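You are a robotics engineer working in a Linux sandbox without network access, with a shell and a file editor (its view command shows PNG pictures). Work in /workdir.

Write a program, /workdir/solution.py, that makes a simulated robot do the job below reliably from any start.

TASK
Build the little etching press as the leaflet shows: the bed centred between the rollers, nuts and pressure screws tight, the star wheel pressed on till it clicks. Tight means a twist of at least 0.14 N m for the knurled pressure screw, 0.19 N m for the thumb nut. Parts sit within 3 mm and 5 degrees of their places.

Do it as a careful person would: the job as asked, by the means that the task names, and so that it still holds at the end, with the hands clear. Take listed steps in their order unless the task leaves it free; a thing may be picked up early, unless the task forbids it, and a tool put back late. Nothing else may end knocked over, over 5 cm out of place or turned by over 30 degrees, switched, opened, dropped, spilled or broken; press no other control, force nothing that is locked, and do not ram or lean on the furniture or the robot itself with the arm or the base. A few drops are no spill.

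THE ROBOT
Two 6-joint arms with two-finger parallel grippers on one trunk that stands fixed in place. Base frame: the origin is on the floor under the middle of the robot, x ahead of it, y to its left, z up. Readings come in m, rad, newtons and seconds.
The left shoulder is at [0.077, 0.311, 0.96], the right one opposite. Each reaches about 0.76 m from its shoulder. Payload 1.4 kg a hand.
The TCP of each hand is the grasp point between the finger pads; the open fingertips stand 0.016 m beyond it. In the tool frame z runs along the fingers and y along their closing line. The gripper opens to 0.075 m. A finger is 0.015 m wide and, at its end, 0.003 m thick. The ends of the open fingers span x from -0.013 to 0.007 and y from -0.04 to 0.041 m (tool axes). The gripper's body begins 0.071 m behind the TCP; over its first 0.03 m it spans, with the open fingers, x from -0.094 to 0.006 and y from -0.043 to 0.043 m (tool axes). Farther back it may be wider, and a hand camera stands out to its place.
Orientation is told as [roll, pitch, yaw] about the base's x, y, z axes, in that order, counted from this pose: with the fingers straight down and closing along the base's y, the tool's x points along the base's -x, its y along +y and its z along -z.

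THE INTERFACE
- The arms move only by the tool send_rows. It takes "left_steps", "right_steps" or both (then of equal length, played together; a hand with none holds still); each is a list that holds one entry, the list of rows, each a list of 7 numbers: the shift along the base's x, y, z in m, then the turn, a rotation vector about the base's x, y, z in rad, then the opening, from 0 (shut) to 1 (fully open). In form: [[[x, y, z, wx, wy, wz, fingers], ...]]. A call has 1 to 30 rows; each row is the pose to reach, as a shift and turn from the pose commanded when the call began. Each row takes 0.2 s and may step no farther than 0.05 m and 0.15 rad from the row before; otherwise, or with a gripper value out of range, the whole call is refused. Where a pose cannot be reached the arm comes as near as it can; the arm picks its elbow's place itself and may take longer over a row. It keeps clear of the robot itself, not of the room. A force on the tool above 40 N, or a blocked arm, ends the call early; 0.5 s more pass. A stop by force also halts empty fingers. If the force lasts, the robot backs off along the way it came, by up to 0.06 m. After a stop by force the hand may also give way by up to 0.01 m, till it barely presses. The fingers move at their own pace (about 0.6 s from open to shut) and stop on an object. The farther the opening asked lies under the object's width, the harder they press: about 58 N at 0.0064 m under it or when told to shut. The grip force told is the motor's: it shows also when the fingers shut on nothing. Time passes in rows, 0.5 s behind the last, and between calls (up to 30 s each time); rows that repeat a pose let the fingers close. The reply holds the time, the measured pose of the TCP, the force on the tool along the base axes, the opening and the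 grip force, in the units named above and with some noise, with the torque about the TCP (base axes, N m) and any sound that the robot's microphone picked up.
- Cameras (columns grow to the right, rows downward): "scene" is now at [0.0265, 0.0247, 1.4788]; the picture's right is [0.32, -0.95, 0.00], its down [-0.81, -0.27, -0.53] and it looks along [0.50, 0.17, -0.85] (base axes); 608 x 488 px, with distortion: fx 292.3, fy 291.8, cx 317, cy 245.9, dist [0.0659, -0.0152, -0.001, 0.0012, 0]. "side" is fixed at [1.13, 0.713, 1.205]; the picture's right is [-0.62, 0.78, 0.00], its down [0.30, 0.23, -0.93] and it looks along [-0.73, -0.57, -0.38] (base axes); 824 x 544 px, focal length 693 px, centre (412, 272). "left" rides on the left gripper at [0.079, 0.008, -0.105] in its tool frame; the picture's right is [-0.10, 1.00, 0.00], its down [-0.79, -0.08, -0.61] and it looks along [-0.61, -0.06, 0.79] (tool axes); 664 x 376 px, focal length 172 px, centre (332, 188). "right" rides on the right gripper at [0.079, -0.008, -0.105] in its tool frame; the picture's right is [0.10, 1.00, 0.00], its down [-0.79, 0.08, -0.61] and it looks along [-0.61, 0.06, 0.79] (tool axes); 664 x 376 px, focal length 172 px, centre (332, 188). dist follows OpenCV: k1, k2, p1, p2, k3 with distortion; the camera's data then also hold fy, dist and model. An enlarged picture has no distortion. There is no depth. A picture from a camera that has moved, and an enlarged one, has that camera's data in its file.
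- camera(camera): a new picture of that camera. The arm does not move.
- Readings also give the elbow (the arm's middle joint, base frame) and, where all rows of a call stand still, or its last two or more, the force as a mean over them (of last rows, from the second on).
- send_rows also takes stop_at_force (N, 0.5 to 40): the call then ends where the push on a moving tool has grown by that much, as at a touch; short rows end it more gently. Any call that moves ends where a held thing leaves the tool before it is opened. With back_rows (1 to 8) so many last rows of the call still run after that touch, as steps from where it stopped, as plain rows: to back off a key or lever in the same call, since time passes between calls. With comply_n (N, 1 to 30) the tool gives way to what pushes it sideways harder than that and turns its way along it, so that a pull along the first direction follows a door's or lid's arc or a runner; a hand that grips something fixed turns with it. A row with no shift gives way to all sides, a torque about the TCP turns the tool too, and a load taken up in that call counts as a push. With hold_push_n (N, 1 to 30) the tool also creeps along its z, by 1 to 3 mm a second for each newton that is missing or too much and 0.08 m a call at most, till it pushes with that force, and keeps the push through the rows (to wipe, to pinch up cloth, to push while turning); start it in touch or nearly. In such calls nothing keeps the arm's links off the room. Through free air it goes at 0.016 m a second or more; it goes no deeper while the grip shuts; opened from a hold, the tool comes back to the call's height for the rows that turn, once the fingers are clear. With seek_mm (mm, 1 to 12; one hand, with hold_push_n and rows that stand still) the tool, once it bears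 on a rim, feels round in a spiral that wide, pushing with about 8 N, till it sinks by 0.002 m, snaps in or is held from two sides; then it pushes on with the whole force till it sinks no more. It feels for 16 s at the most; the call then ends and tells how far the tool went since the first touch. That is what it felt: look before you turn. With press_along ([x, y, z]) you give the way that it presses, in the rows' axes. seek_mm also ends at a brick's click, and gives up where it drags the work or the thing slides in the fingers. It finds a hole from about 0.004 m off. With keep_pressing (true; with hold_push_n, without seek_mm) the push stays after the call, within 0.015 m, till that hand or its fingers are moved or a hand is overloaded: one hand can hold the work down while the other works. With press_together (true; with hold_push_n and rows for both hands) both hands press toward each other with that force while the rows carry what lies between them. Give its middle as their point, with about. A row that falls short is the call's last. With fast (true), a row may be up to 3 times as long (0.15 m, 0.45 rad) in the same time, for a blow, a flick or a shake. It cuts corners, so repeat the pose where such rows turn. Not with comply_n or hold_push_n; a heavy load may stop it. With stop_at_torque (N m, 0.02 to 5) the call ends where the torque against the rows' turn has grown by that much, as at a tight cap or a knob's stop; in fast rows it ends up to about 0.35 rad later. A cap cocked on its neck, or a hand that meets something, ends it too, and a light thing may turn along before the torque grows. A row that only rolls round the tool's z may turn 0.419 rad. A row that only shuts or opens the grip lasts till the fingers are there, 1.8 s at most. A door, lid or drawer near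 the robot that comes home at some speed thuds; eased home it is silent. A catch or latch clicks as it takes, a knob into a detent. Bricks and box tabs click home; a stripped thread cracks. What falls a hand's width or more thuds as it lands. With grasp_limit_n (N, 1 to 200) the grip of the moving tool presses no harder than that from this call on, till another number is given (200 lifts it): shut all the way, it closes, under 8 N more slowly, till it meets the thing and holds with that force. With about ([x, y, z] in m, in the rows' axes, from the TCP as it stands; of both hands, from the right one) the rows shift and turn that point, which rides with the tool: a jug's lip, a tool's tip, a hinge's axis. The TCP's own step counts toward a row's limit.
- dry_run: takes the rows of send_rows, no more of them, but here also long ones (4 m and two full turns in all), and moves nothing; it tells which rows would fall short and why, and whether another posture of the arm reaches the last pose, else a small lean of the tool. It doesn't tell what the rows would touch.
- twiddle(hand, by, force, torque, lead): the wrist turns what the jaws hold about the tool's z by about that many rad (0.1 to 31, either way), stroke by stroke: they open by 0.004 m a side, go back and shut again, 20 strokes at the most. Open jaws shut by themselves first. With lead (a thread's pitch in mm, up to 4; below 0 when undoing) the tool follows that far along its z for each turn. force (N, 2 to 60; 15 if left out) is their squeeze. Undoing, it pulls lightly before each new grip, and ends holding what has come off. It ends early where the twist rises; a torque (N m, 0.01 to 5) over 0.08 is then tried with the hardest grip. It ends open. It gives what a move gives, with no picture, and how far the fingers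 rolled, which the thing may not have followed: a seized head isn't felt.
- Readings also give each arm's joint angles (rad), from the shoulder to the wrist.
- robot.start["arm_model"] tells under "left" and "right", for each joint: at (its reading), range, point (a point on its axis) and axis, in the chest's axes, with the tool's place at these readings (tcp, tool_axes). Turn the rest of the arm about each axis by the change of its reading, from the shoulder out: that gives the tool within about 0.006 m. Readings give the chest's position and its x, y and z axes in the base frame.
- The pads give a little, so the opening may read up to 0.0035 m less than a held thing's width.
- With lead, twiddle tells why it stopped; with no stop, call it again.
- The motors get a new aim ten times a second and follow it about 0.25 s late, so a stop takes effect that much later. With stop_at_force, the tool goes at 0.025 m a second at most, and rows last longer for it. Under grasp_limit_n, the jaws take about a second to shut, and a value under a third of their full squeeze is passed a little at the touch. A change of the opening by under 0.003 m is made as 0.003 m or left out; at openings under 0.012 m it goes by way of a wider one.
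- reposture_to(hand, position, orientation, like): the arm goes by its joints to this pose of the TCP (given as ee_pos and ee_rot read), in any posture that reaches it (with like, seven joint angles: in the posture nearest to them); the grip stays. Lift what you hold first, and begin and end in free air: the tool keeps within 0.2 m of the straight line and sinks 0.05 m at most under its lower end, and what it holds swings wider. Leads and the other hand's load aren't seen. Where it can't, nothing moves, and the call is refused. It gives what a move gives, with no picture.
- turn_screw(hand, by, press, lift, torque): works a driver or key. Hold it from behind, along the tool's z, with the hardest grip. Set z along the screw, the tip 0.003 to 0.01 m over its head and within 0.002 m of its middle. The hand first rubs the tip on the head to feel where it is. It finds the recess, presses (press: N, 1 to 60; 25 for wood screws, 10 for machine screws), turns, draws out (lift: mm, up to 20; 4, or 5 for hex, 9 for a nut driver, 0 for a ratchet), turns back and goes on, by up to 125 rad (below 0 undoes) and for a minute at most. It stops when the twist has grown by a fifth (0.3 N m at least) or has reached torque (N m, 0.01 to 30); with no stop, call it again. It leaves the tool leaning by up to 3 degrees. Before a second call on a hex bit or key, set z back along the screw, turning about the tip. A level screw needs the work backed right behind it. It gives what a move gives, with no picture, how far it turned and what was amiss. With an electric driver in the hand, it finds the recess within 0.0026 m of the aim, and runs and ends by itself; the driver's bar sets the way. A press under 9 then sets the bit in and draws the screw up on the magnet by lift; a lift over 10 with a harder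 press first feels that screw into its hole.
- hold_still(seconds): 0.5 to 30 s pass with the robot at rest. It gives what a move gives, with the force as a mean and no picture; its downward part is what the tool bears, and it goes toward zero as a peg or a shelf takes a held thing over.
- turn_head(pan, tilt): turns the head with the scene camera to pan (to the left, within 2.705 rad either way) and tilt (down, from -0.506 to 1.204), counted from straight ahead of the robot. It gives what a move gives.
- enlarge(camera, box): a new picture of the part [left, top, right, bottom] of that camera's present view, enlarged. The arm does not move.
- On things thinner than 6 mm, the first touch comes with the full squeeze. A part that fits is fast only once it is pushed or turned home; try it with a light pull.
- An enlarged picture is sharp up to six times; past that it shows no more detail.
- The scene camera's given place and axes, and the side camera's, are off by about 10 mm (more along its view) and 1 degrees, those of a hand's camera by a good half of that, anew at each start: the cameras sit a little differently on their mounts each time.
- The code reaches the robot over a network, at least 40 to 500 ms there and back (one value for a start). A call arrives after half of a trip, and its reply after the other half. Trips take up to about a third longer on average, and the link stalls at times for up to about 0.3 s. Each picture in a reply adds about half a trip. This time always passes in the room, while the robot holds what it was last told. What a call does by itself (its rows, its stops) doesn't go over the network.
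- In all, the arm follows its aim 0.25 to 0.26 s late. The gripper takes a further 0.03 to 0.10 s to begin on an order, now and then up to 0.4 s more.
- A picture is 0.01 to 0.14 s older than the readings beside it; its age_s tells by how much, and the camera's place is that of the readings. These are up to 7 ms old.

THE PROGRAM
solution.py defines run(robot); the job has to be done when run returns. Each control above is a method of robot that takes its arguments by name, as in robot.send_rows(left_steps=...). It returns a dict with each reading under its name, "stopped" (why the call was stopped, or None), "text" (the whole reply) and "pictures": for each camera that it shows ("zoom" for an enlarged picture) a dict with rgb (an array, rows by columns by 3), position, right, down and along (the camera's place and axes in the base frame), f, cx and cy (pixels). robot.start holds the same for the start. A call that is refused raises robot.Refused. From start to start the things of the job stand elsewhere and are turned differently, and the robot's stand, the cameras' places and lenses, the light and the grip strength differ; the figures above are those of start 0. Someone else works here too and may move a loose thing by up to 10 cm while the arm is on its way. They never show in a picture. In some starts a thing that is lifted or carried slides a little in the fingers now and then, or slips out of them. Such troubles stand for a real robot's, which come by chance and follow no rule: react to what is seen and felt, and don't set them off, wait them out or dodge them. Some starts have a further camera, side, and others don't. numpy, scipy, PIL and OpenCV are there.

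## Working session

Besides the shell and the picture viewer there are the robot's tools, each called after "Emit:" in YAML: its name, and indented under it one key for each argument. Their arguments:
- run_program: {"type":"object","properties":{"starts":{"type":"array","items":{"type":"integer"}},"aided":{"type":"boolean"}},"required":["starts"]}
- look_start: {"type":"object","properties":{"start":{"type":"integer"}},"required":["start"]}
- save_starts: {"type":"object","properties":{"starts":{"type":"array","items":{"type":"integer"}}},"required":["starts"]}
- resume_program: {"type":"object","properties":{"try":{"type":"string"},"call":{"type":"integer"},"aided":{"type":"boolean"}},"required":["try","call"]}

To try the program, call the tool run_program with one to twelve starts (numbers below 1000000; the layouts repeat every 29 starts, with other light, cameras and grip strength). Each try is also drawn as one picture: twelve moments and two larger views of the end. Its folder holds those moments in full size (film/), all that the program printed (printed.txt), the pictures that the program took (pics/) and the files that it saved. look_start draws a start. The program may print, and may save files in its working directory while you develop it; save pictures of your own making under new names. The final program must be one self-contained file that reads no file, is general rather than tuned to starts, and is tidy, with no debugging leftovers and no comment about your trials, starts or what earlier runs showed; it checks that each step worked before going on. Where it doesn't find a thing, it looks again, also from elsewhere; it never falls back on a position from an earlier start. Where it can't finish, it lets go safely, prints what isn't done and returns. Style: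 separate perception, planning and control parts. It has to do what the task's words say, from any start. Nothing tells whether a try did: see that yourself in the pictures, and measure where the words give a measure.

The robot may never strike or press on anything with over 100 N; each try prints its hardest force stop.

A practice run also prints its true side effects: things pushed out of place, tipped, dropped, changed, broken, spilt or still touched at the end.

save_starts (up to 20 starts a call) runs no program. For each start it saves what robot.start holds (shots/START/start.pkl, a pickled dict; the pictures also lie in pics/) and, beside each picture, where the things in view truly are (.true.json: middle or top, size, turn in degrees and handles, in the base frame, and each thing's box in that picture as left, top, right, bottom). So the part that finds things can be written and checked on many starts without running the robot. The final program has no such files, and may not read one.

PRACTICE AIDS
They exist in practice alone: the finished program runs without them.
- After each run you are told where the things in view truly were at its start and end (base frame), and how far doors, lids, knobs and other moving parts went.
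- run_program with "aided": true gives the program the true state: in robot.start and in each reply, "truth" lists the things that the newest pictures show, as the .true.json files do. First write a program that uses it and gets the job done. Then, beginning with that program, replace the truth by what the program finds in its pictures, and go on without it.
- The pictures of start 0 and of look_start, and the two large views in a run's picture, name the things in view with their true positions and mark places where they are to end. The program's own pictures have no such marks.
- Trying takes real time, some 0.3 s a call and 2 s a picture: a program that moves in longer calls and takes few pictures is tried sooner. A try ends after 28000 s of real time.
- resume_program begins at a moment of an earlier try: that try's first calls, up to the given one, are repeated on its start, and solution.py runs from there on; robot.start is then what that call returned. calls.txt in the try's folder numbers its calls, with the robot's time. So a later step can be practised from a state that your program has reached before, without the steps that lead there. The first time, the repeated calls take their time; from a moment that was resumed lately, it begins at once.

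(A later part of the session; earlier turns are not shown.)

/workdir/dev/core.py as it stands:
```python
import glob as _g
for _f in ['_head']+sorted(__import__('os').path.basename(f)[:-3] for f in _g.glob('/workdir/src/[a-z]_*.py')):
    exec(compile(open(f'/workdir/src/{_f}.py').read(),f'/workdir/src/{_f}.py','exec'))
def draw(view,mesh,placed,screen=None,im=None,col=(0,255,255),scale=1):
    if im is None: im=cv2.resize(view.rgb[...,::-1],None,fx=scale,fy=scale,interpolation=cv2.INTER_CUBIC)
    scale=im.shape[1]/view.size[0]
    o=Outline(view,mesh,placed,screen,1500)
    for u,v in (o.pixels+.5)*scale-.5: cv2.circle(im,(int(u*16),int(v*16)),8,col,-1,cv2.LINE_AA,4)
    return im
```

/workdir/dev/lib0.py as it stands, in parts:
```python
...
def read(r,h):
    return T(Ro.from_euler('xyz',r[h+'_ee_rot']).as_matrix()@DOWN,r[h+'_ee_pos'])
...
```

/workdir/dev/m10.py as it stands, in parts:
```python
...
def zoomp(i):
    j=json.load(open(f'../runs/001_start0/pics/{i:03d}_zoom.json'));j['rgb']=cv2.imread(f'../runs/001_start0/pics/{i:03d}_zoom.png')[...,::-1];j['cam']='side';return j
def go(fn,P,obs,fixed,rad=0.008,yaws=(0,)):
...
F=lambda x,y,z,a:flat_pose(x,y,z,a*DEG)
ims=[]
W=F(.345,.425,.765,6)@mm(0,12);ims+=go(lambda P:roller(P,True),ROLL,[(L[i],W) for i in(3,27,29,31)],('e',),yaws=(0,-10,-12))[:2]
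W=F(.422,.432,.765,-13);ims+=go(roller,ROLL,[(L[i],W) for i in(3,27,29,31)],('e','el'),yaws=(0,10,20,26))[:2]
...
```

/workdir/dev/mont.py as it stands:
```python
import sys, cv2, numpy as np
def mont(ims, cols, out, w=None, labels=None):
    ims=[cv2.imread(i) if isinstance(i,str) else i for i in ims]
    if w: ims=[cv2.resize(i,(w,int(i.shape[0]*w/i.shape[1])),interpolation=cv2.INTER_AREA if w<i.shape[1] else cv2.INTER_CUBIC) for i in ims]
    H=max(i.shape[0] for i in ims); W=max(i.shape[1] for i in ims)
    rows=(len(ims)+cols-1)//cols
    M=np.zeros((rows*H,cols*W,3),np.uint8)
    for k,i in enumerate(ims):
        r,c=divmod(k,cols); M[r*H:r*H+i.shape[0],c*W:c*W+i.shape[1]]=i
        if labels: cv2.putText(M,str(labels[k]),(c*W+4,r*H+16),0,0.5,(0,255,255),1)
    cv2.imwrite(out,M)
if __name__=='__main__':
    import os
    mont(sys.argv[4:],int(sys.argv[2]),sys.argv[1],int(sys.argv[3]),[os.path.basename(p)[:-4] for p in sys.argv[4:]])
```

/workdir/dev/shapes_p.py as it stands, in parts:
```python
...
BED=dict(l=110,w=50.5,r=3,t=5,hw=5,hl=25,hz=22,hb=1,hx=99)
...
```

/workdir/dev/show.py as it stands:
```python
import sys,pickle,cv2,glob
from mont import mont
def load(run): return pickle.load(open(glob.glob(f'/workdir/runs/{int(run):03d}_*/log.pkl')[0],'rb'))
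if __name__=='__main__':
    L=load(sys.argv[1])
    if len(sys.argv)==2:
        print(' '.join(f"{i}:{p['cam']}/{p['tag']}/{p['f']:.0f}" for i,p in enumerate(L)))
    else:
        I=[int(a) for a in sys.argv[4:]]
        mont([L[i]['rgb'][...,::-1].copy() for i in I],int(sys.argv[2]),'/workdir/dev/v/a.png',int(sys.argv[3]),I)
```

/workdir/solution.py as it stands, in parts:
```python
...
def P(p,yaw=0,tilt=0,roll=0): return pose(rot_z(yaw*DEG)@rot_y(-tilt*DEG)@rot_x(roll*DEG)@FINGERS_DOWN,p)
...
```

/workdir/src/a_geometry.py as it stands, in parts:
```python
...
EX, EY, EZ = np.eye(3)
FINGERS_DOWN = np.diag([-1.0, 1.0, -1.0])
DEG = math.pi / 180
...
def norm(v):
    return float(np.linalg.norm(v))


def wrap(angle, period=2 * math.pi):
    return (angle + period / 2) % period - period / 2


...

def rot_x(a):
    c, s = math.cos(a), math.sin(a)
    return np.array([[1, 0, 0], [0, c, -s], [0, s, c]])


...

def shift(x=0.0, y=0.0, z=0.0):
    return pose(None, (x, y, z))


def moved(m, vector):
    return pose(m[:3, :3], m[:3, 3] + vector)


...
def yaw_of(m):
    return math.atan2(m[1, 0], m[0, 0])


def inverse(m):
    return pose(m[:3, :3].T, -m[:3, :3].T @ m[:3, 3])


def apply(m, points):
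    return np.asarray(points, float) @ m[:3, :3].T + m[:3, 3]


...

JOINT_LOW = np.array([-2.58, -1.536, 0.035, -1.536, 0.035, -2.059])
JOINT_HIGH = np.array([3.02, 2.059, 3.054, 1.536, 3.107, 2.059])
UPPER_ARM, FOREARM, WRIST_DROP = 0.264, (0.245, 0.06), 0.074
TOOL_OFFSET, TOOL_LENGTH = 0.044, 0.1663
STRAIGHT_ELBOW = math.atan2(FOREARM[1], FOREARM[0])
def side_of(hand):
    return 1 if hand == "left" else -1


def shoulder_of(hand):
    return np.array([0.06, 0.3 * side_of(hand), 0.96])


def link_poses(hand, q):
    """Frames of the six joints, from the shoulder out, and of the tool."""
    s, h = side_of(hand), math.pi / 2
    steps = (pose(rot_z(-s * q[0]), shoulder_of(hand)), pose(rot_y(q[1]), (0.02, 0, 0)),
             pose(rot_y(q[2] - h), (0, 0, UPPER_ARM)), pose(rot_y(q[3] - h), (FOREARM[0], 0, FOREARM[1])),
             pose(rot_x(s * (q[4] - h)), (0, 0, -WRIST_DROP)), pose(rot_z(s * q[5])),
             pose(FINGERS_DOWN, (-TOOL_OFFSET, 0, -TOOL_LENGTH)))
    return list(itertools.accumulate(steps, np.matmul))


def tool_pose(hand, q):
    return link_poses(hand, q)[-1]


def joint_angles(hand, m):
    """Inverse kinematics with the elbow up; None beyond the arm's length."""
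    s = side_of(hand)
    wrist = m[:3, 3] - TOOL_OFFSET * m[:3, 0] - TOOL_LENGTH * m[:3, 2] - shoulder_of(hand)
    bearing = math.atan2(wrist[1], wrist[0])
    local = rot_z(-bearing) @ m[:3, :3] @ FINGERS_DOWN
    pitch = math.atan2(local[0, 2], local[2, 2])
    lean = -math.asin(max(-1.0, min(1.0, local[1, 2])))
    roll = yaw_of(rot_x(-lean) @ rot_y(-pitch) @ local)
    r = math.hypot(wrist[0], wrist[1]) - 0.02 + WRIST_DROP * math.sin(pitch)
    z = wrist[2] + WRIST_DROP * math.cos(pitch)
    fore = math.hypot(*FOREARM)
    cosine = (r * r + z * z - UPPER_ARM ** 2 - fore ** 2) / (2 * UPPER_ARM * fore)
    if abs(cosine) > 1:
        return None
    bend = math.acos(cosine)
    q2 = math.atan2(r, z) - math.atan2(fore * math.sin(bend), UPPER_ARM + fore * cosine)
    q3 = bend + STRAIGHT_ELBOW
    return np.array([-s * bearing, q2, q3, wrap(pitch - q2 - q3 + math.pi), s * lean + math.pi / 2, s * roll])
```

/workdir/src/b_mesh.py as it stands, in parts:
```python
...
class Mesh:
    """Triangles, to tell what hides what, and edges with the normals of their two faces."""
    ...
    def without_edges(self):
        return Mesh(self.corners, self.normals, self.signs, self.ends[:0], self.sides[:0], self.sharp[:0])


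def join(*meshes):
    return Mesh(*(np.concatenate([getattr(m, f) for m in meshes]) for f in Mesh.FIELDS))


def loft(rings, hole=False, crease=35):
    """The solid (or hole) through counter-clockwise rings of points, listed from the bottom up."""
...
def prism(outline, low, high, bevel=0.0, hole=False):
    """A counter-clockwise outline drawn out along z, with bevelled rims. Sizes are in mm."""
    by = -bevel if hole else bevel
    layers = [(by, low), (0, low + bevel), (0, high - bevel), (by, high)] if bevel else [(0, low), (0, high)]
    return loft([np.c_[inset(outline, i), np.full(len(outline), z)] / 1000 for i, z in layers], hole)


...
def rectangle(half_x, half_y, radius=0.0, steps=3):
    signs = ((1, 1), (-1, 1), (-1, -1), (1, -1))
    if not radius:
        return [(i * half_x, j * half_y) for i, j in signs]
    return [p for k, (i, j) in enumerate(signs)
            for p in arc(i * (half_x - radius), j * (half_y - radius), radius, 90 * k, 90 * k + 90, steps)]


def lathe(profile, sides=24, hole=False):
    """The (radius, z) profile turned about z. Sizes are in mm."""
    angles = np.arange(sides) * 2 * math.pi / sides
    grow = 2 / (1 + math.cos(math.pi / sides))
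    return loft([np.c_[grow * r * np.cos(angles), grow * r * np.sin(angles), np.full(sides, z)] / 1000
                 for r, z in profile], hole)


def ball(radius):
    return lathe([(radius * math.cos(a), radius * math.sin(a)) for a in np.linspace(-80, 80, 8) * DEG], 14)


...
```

View /workdir/dev/v/a.png

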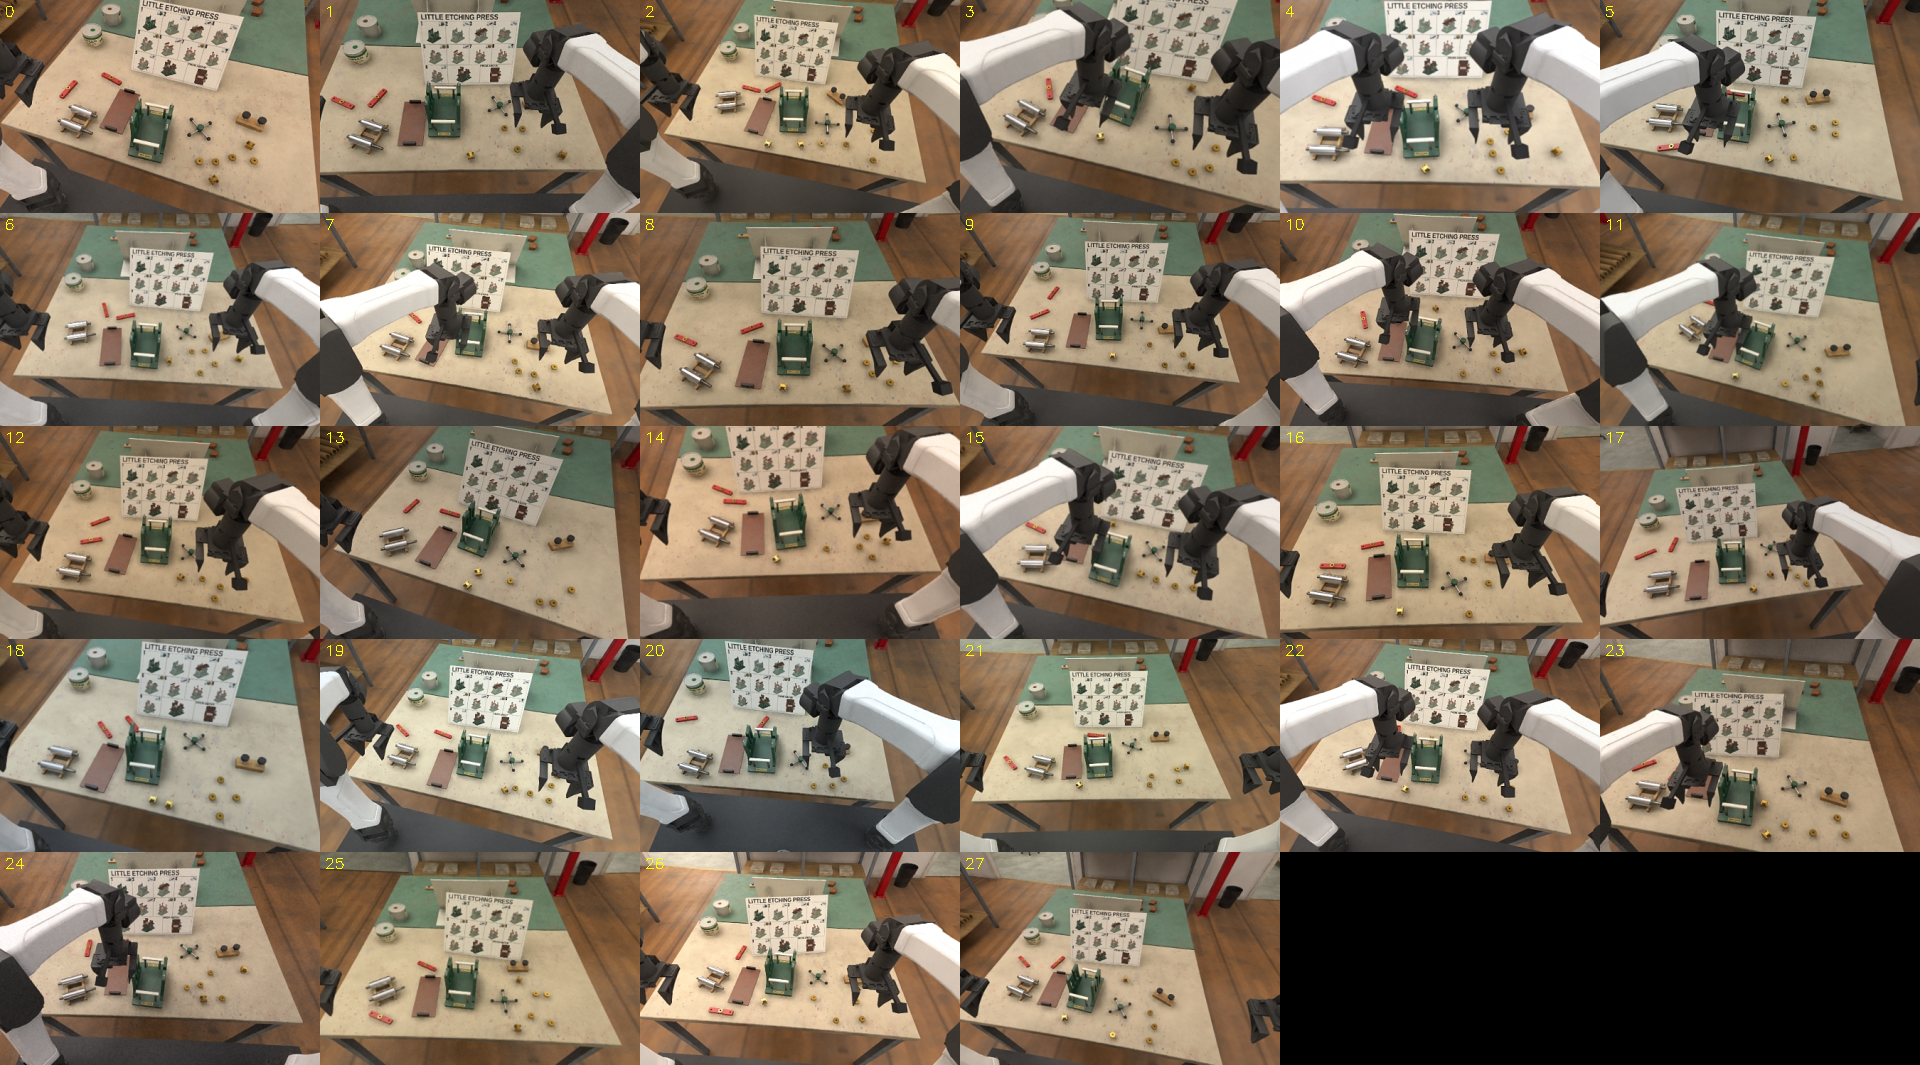

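```bash
cd /workdir/dev && python - <<'EOF'
from show import load;from mont import mont;import cv2
L=load(5)
c=lambda i,x,y,s:cv2.resize(L[i]['rgb'][y-s:y+s,x-s:x+s,::-1],(520,520),interpolation=cv2.INTER_CUBIC)
mont([c(41,362,240,125),c(43,375,205,110),c(45,315,170,110)],3,'v/a.png')
EOF
```

```text
(no output)
```

View /workdir/dev/v/a.png

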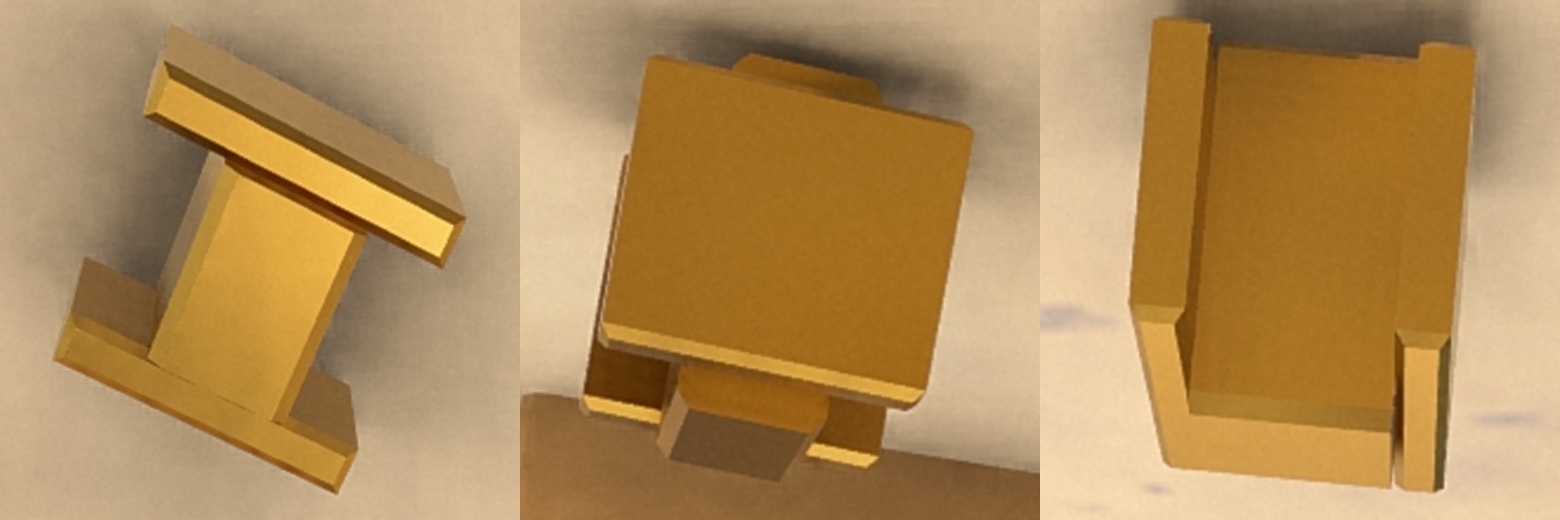

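```bash
cd /workdir/dev && cat >> shapes_p.py <<'EOF'
def block(P):
    fl=prism(rectangle(P['fw'],(P['y1']-P['y0'])/2),P['fz0'],P['fz1'],P['fb']).at(mm(0,(P['y1']+P['y0'])/2))
    w=P['w'];web=prism([(w-P['c'],0),(w,P['d']),(w,P['h']-P['d']),(w-P['c'],P['h']),(-w+P['c'],P['h']),(-w,P['h']-P['d']),(-w,P['d']),(-w+P['c'],0)],-P['y0'],P['y0']).at(UPRIGHT)
    return join(fl,fl.at(HALF_TURN),web)
BLOCK=dict(fw=13,fz0=3,fz1=24,y0=7.8,y1=11.7,w=5.9,c=1.3,d=2,h=27,fb=.8)
def screws(P): s=lathe([(P['f'],P['hh']),(P['f2'],P['hh']+P['f1']),(P['n'],P['hh']+P['f1']),(P['n'],P['z0']),(P['r'],P['z0']),(P['r'],P['z1'])],28);return join(holder(P),s.at(mm(P['d'])),s.at(mm(-P['d'])))
def holder(P): return prism(rectangle(P['hl'],P['hw'],P['hr'],2),0,P['hh'])
SCREWS=dict(f=8.5,f2=6.5,f1=1.5,n=4,z0=41,z1=53,r=14.3,hl=52,hw=20,hh=20,d=30,hr=3)
EOF
python - <<'EOF'
s=open('m10.py').read()
i=s.index("W=F(.345")
s=s[:i]+'''W=F(.495,.295,.74,0);ims+=go(bed,{**BED,'t':5,'w':50,'hz':21},[(L[i],W) for i in(4,33,35)]+[(zoomp(10),W)],('l','hb'))
W=F(.497,-.239,.74,-16+90);ims+=go(block,BLOCK,[(L[i],W) for i in(41,43,45,7)],('fw',),yaws=(0,90))
W=F(.607,-.2335,.74,82);ims+=go(screws,SCREWS,[(L[i],W) for i in(49,51)],('d',))
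mont(ims,5,'v/a.png')
'''
open('m11.py','w').write(s)
EOF
python m11.py; grep -o '"name": "[a-z ]*"\|"size": [^]]*]' ../shots/0/pics/000_scene.true.json | paste - - | sort -u; python -c "
import json;print(json.load(open('../shots/0/pics/000_scene.true.json'))['things'][0])"
```

```text
[0.8, 0.93, 0.81, 0.82]
w=50.44, r=3.09(~0.4), t=4.75, hw=4.94, hl=25.08, hz=21.17, hx=103.99
[0.53, 0.72, 0.76, 0.88]
fz0=2.69, fz1=24.07, y0=7.49, y1=11.45, w=5.91, c=0.47, d=3.35(~1.3), h=27.10, fb=0.76
[0.9, 0.8]
f=7.58, f2=7.96, f1=3.40, n=3.92, z0=40.28, z1=52.63, r=14.72, hl=52.01, hw=22.04, hh=19.48, hr=3.57
"name": "bearing block"	"size": [0.023, 0.026, 0.028]
"name": "bridge"	"size": [0.022, 0.11, 0.016]
"name": "knurled pressure screw"	"size": [0.029, 0.029, 0.051]
"name": "long drive roller"	"size": [0.036, 0.036, 0.156]
"name": "press bed"	"size": [0.101, 0.22, 0.022]
"name": "press stand"	"size": [0.132, 0.224, 0.17]
"name": "roller cradle"	"size": [0.082, 0.14, 0.014]
"name": "short pressure roller"	"size": [0.036, 0.036, 0.132]
"name": "star wheel"	"size": [0.124, 0.124, 0.027]
"name": "thumb nut"	"size": [0.026, 0.026, 0.015]
{'name': 'press stand', 'centre': [0.424, 0.134, 0.825], 'size': [0.132, 0.224, 0.17], 'yaw': 95.0, 'tilt': 0, 'foot_top_z': [0.74, 0.91], 'box': [290, 206, 355, 300]}
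```

View /workdir/dev/v/a.png

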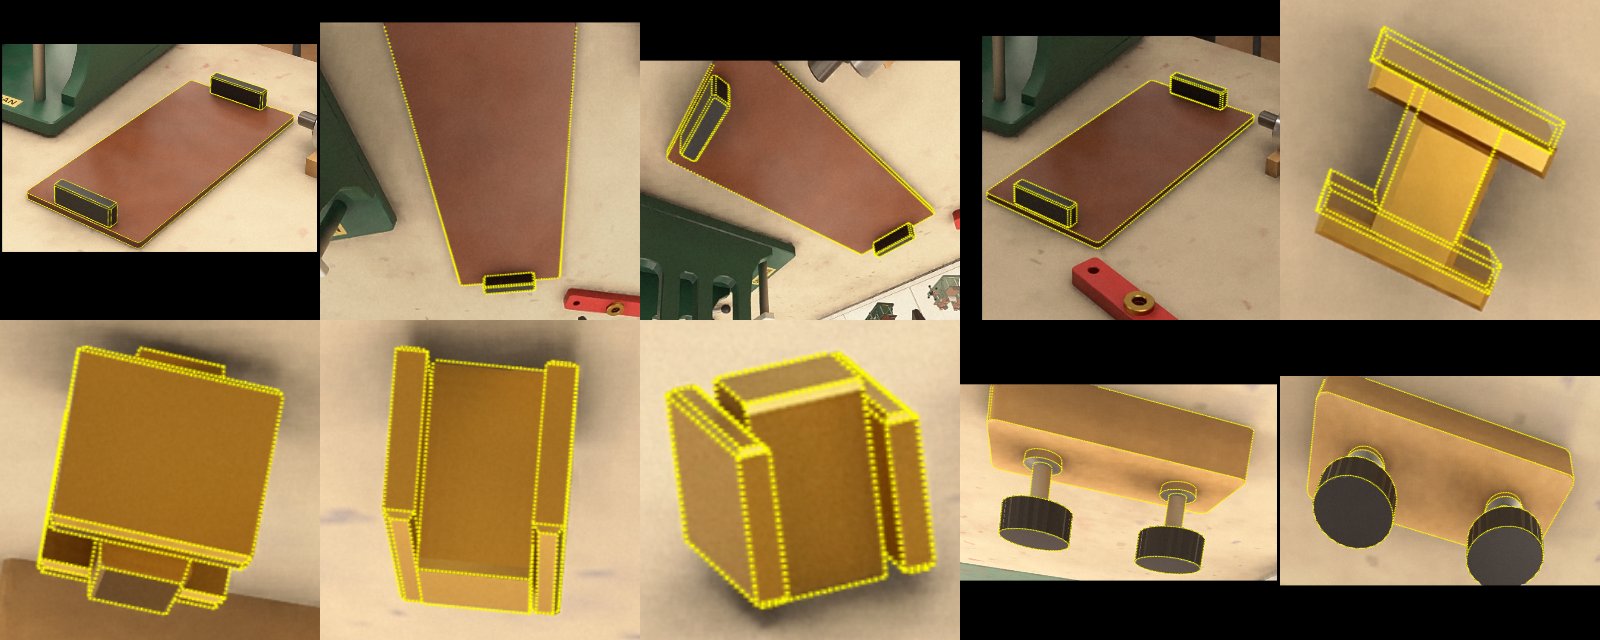

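```bash
cd /workdir && python - <<'EOF'
s=open('src/a_geometry.py').read()
i=s.index("def rot_x(a)");j=s.index("def shift(")
s=s[:i]+'''def axis_turn(axis, angle):
    """Rotation about the axis 0, 1 or 2; like most of what follows it also takes arrays."""
    angle = np.asarray(angle, float)
    i, j = (axis + 1) % 3, (axis + 2) % 3
    m = np.zeros(angle.shape + (3, 3))
    m[..., axis, axis] = 1
    m[..., i, i] = m[..., j, j] = np.cos(angle)
    m[..., j, i] = np.sin(angle)
    m[..., i, j] = -m[..., j, i]
    return m


def rot_x(angle):
    return axis_turn(0, angle)


def rot_y(angle):
    return axis_turn(1, angle)


def rot_z(angle):
    return axis_turn(2, angle)


def pose(rotation=np.eye(3), position=(0, 0, 0)):
    m = np.zeros(np.broadcast_shapes(np.shape(rotation)[:-2], np.shape(position)[:-1]) + (4, 4))
    m[..., :3, :3], m[..., :3, 3], m[..., 3, 3] = rotation, position, 1
    return m


'''+s[j:]
s=s.replace("return pose(None, (x, y, z))","return pose(position=(x, y, z))")
s=s.replace("return pose(m[:3, :3], m[:3, 3] + vector)","return pose(m[..., :3, :3], m[..., :3, 3] + vector)")
s=s.replace("return math.atan2(m[1, 0], m[0, 0])","return np.arctan2(m[..., 1, 0], m[..., 0, 0])")
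s=s.replace("    return pose(m[:3, :3].T, -m[:3, :3].T @ m[:3, 3])","    back = np.swapaxes(m[..., :3, :3], -1, -2)\n    return pose(back, -(back @ m[..., :3, 3:])[..., 0])")
s=s.replace("    return np.asarray(points, float) @ m[:3, :3].T + m[:3, 3]","""    if m.ndim > 2:
        return points @ np.swapaxes(m[..., :3, :3], -1, -2) + m[..., None, :3, 3]
    return np.asarray(points, float) @ m[:3, :3].T + m[:3, 3]""")
i=s.index("def link_poses")
s=s[:i]+'''def link_poses(hand, q):
    """Frames of the six joints, from the shoulder out, and of the tool."""
    s, h, q = side_of(hand), math.pi / 2, np.moveaxis(q, -1, 0)
    steps = (pose(rot_z(-s * q[0]), shoulder_of(hand)), pose(rot_y(q[1]), (0.02, 0, 0)),
             pose(rot_y(q[2] - h), (0, 0, UPPER_ARM)), pose(rot_y(q[3] - h), (FOREARM[0], 0, FOREARM[1])),
             pose(rot_x(s * (q[4] - h)), (0, 0, -WRIST_DROP)), pose(rot_z(s * q[5])),
             pose(FINGERS_DOWN, (-TOOL_OFFSET, 0, -TOOL_LENGTH)))
    return list(itertools.accumulate(steps, np.matmul))


def tool_pose(hand, q):
    return link_poses(hand, q)[-1]


def joint_angles(hand, m):
    """Inverse kinematics with the elbow up. Beyond the arm's length the elbow's angle is under straight."""
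    s = side_of(hand)
    wrist = m[..., :3, 3] - TOOL_OFFSET * m[..., :3, 0] - TOOL_LENGTH * m[..., :3, 2] - shoulder_of(hand)
    bearing = np.arctan2(wrist[..., 1], wrist[..., 0])
    local = rot_z(-bearing) @ m[..., :3, :3] @ FINGERS_DOWN
    pitch = np.arctan2(local[..., 0, 2], local[..., 2, 2])
    lean = -np.arcsin(np.clip(local[..., 1, 2], -1, 1))
    roll = yaw_of(rot_x(-lean) @ rot_y(-pitch) @ local)
    r = np.hypot(wrist[..., 0], wrist[..., 1]) - 0.02 + WRIST_DROP * np.sin(pitch)
    z = wrist[..., 2] + WRIST_DROP * np.cos(pitch)
    fore = math.hypot(*FOREARM)
    cosine = (r * r + z * z - UPPER_ARM ** 2 - fore ** 2) / (2 * UPPER_ARM * fore)
    bend = np.arccos(np.clip(cosine, -1, 1)) - np.maximum(cosine - 1, 0)
    q2 = np.arctan2(r, z) - np.arctan2(fore * np.sin(bend), UPPER_ARM + fore * np.cos(bend))
    q3 = bend + STRAIGHT_ELBOW
    return np.stack([-s * bearing, q2, q3, wrap(pitch - q2 - q3 + math.pi), s * lean + math.pi / 2, s * roll], -1)


def joint_margin(q):
    """How far, in rad, the joints are from their limits and the elbow from nearly straight."""
    return np.minimum(q - JOINT_LOW, JOINT_HIGH - q).min(-1)


def jacobian(hand, q, point):
    """How a point that rides with the tool shifts, and how the tool turns, with each joint."""
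    s, links = side_of(hand), link_poses(hand, q)
    axes = [link[:3, :3] @ axis for link, axis in zip(links, (-s * EZ, EY, EY, EY, s * EX, s * EZ))]
    return np.array([np.r_[np.cross(axis, point - link[:3, 3]), axis] for axis, link in zip(axes, links)]).T
'''
s=s.replace("JOINT_LOW = np.array([-2.58, -1.536, 0.035,","JOINT_LOW = np.array([-2.58, -1.536, 0.36,")
open('src/a_geometry.py','w').write(s)
EOF
cat > src/c_parts.py <<'EOF'
# ======================================================================================
# The kit and the gripper: shapes for seeing, solids for planning. Sizes are in mm.
# ======================================================================================
def stand_mesh():
    side = [(80, 14.5), (80, 23.5), (66, 33.6), (57.2, 51), (54, 79), (54, 149.7), (9.4, 149.7), (6.4, 146.7)]
    side += arc(0, 71.3, 6.4, 0, -60, 2)
    plate = prism(side + [(0, 64.9)] + [(-x, z) for x, z in side[::-1]], -7, 7, 0.9)
    window = prism(arc(30, 117.4, 11.1, 0, 180, 5) + arc(30, 71.5, 11.1, 180, 360, 5), -7, 7, 0.9, hole=True)
    stud = lathe([(2.9, 149.7), (2.9, 169), (1.9, 170)], 12)
    post = lathe([(4.8, 14.5), (4.8, 82.4)], 12)
    half = join(join(plate, window, window.at(mm(-60))).at(mm(0, 59) @ UPRIGHT), stud.at(mm(44, 59)),
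                stud.at(mm(-44, 59)), prism(rectangle(6, 46.2, 1.5, 1), 82.4, 88.9).at(mm(84)),
                post.at(mm(84, 34)), post.at(mm(84, -34)))
    return join(half, half.at(HALF_TURN), prism(rectangle(112, 66, 6.7), 2.5, 14.5, 1.1))


def roller_mesh(end):
    return lathe([(5, -end), (5.8, 0.8 - end), (5.8, -50.1), (7.8, -50.1), (7.8, -45), (18, -45), (18, 45), (7.8, 45),
                  (7.8, 50.1), (5.8, 50.1), (5.8, 65.2), (5, 66)], 28).at(Z_TO_Y)


def bed_mesh():
    handle = prism(rectangle(5, 25, 1.5, 1), 5, 21.7, 1).at(mm(104))
    return join(prism(rectangle(110, 50.5, 3), 0, 5), handle, handle.at(HALF_TURN))


def block_mesh():
    side = [(4.6, 0), (5.9, 2), (5.9, 26), (4.6, 28)]
    web = prism(side + [(-x, z) for x, z in side[::-1]], -7.5, 7.5).at(UPRIGHT)
    flange = prism(rectangle(13, 2), 3, 25, 0.8).at(mm(0, 9.5))
    return join(web, flange, flange.at(HALF_TURN))


def bridge_mesh():
    hole = lathe([(3.45, 0), (3.45, 11)], 14, hole=True)
    return join(prism(rectangle(55, 11, 4), 0, 11), hole.at(mm(44)), hole.at(mm(-44)),
                lathe([(9.5, 11), (9.5, 15.7)], 20), lathe([(4.3, 11), (4.3, 15.7)], 16, hole=True))


def nut_mesh():
    return join(lathe([(7.6, 0), (7.6, 5), (13.1, 5), (13.1, 15)], 28), lathe([(3.07, 0), (3.07, 15)], 14, hole=True))


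def screw_mesh():
    return lathe([(3, 0), (3.9, 1), (3.9, 17.5), (7.8, 17.5), (7.8, 20.5), (3.9, 20.5), (3.9, 38.7), (14.7, 38.7),
                  (14.7, 51)], 28)


def wheel_mesh():
    spoke = join(lathe([(3.5, 12), (3.5, 50.5)], 10).at(Z_TO_X), ball(7.75).at(mm(54.5))).at(mm(0, 0, 7.5))
    return join(lathe([(13, 0.5), (13, 25), (11, 27)], 24), *(spoke.at(m) for m in turns(4)))


def fingers_mesh(width):
    stations = ((-61.5, -90.4, 21.6), (-52.6, -88.4, 20.7), (-46.6, -70.9, 18.9), (-38.6, -52.4, 16),
                (-28.6, -44.2, 12.4), (-18.6, -35.8, 8.7), (-8.6, -27.3, 5.9), (1.4, -18.8, 4.9),
                (11.9, -6.1, 3.6), (13.4, -3.7, 2.6))
    halves = []
    for way in (1, -1):
        rings = []
        for z, back, thickness in stations:
            front, inner = 5.6 + 0.0143 * (13.4 - z), 500 * width - 0.2 + 0.05 * (13.4 - z)
            ring = [(front, inner + thickness), (back, inner + thickness), (back, inner), (front, inner)]
            rings.append([(x / 1000, way * y / 1000, z / 1000) for x, y in ring[::way]])
        halves.append(loft(rings))
    both = join(*halves)
    low = both.ends[:, :, 2].min(1) > -0.055
    return Mesh(both.corners, both.normals, both.signs, both.ends[low], both.sides[low], both.sharp[low] & False)


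def gripper_screen(width):
    return join(fingers_mesh(width), prism(rectangle(50, 45), -140, -62).at(mm(-44))).without_edges()


def turns(count, axis=2):
    return pose(axis_turn(axis, np.arange(count) * 2 * math.pi / count))


def box(x, y, z, radius=0.0, frame=np.eye(4)):
    """A solid from the ranges of its core along x, y, z, grown by radius across z."""
    spans = np.array([x, y, z], float) / 1000
    return frame @ shift(*spans.mean(1)), np.ptp(spans, axis=1) / 2, radius / 1000


def rod(radius, low, high, frame=np.eye(4)):
    return box((0, 0), (0, 0), (low, high), radius, frame)


def both_ways(*solids):
    return [(m @ frame, half, radius) for frame, half, radius in solids for m in turns(2)]


PINCH = np.array([0.001, 0.0, 0.007])


def pinches(points, yaws, tilts, rolls=(0,)):
    """Tool poses that bring the middle of the fingertips to a point (mm) at the angles given (degrees)."""
    yaw, tilt, roll = (a.ravel() * DEG for a in np.meshgrid(yaws, tilts, rolls, indexing="ij"))
    axes = rot_z(yaw) @ rot_x(roll) @ rot_y(-tilt) @ FINGERS_DOWN
    return np.concatenate([pose(axes, np.array(point) / 1000 - axes @ PINCH) for point in points])


class Kind:
    """What is known of a sort of part. axis is the one it is round about, alike its other symmetries."""

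    def __init__(self, name, mesh, solids, colour=None, axis=None, alike=turns(1)):
        self.name, self.mesh, self.solids, self.colour, self.axis, self.alike = name, mesh, solids, colour, axis, alike
        corners = mesh.corners.reshape(-1, 3)
        self.middle = (corners.min(0) + corners.max(0)) / 2
        self.radius = float(np.linalg.norm(corners - self.middle, axis=1).max())


STAND = Kind("stand", stand_mesh(), both_ways(
    box((-54, 54), (52, 66), (0, 150)), box((-80, 80), (52, 66), (0, 34)), box((78, 90), (-46, 46), (0, 89)),
    rod(3, 150, 170, mm(44, 59)), rod(3, 150, 170, mm(-44, 59))) + [box((-112, 112), (-66, 66), (0, 15))],
    "green", alike=turns(2))
DRIVE_ROLLER = Kind("long drive roller", roller_mesh(90.3), [rod(18, -45, 45, Z_TO_Y), rod(6, -90, 66, Z_TO_Y)],
                    "steel", axis=1)
PRESSURE_ROLLER = Kind("short pressure roller", roller_mesh(66), [rod(18, -45, 45, Z_TO_Y), rod(6, -66, 66, Z_TO_Y)],
                       "steel", axis=1, alike=turns(2))
BED = Kind("bed", bed_mesh(), [box((-110, 110), (-50, 50), (0, 5))] + both_ways(box((99, 109), (-25, 25), (0, 22))),
           "brown", alike=turns(2))
BLOCK = Kind("bearing block", block_mesh(), [box((-13, 13), (-11.5, 11.5), (0, 28))], "brass", alike=turns(2))
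BRIDGE = Kind("bridge", bridge_mesh(), [box((-51, 51), (-7, 7), (0, 11), 4), rod(9.5, 0, 16)], "red", alike=turns(2))
NUT = Kind("thumb nut", nut_mesh(), [rod(13, 5, 15), rod(7.6, 0, 5)], "brass", axis=2)
SCREW = Kind("pressure screw", screw_mesh(), [rod(14.7, 39, 51), rod(4, 0, 39), rod(8, 17, 21)], "black", axis=2)
WHEEL = Kind("star wheel", wheel_mesh(), [rod(13, 0, 27)] + both_ways(
    rod(3.5, 0, 50, mm(0, 0, 7.5) @ Z_TO_X), rod(3.5, 0, 50, mm(0, 0, 7.5) @ Z_TO_Y),
    rod(7.7, 0, 15.5, mm(54.5)), rod(7.7, 0, 15.5, mm(0, 54.5))), "green", alike=turns(4))
HOLDER = Kind("screw holder", prism(rectangle(52, 22, 3.5, 2), 0, 19.5), [box((-52, 52), (-22, 22), (0, 20))],
              alike=turns(2))
EOF
cd dev && python - <<'EOF'
from core import *
import json
for s in range(29):
    T=json.load(open(__import__('glob').glob(f'../shots/{s}/pics/*scene.true.json')[0]))['things']
    print(s,len(T),end='; ')
print()
q=np.array([0.2,0.3,1.2,0.7,1.4,0.3]);m=tool_pose('left',q);print(joint_angles('left',m),joint_angles('left',np.stack([m,m])).shape)
J=jacobian('left',q,m[:3,3]);n=tool_pose('left',q+1e-5*np.ones(6));print(J@np.ones(6),(n-m)[:3,3]/1e-5)
for k in (STAND,DRIVE_ROLLER,BED,BLOCK,BRIDGE,NUT,SCREW,WHEEL): print(k.name,len(k.mesh.corners),k.middle.round(4),round(k.radius,3))
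EOF
```

```text
0 16; 1 16; 2 16; 3 16; 4 16; 5 16; 6 16; 7 16; 8 16; 9 16; 10 16; 11 16; 12 16; 13 16; 14 16; 15 16; 16 16; 17 16; 18 16; 19 16; 20 16; 21 16; 22 16; 23 16; 24 16; 25 16; 26 16; 27 16; 28 16; 
[0.2 0.3 1.2 0.7 1.4 0.3] (2, 6)
[-0.19134385 -0.3527303  -1.06516223  0.42569457  3.14814805  0.38843467] [-0.19135777 -0.35272629 -1.06515792]
stand 1424 [ 0.     -0.      0.0863] 0.152
long drive roller 672 [ 0.     -0.0121  0.    ] 0.078
bed 192 [0.     0.     0.0108] 0.121
bearing block 96 [-0.    -0.     0.014] 0.02
bridge 320 [0.     0.     0.0078] 0.056
thumb nut 280 [0.     0.     0.0075] 0.015
pressure screw 504 [0.     0.     0.0255] 0.029
star wheel 1200 [0.     0.     0.0134] 0.063
```

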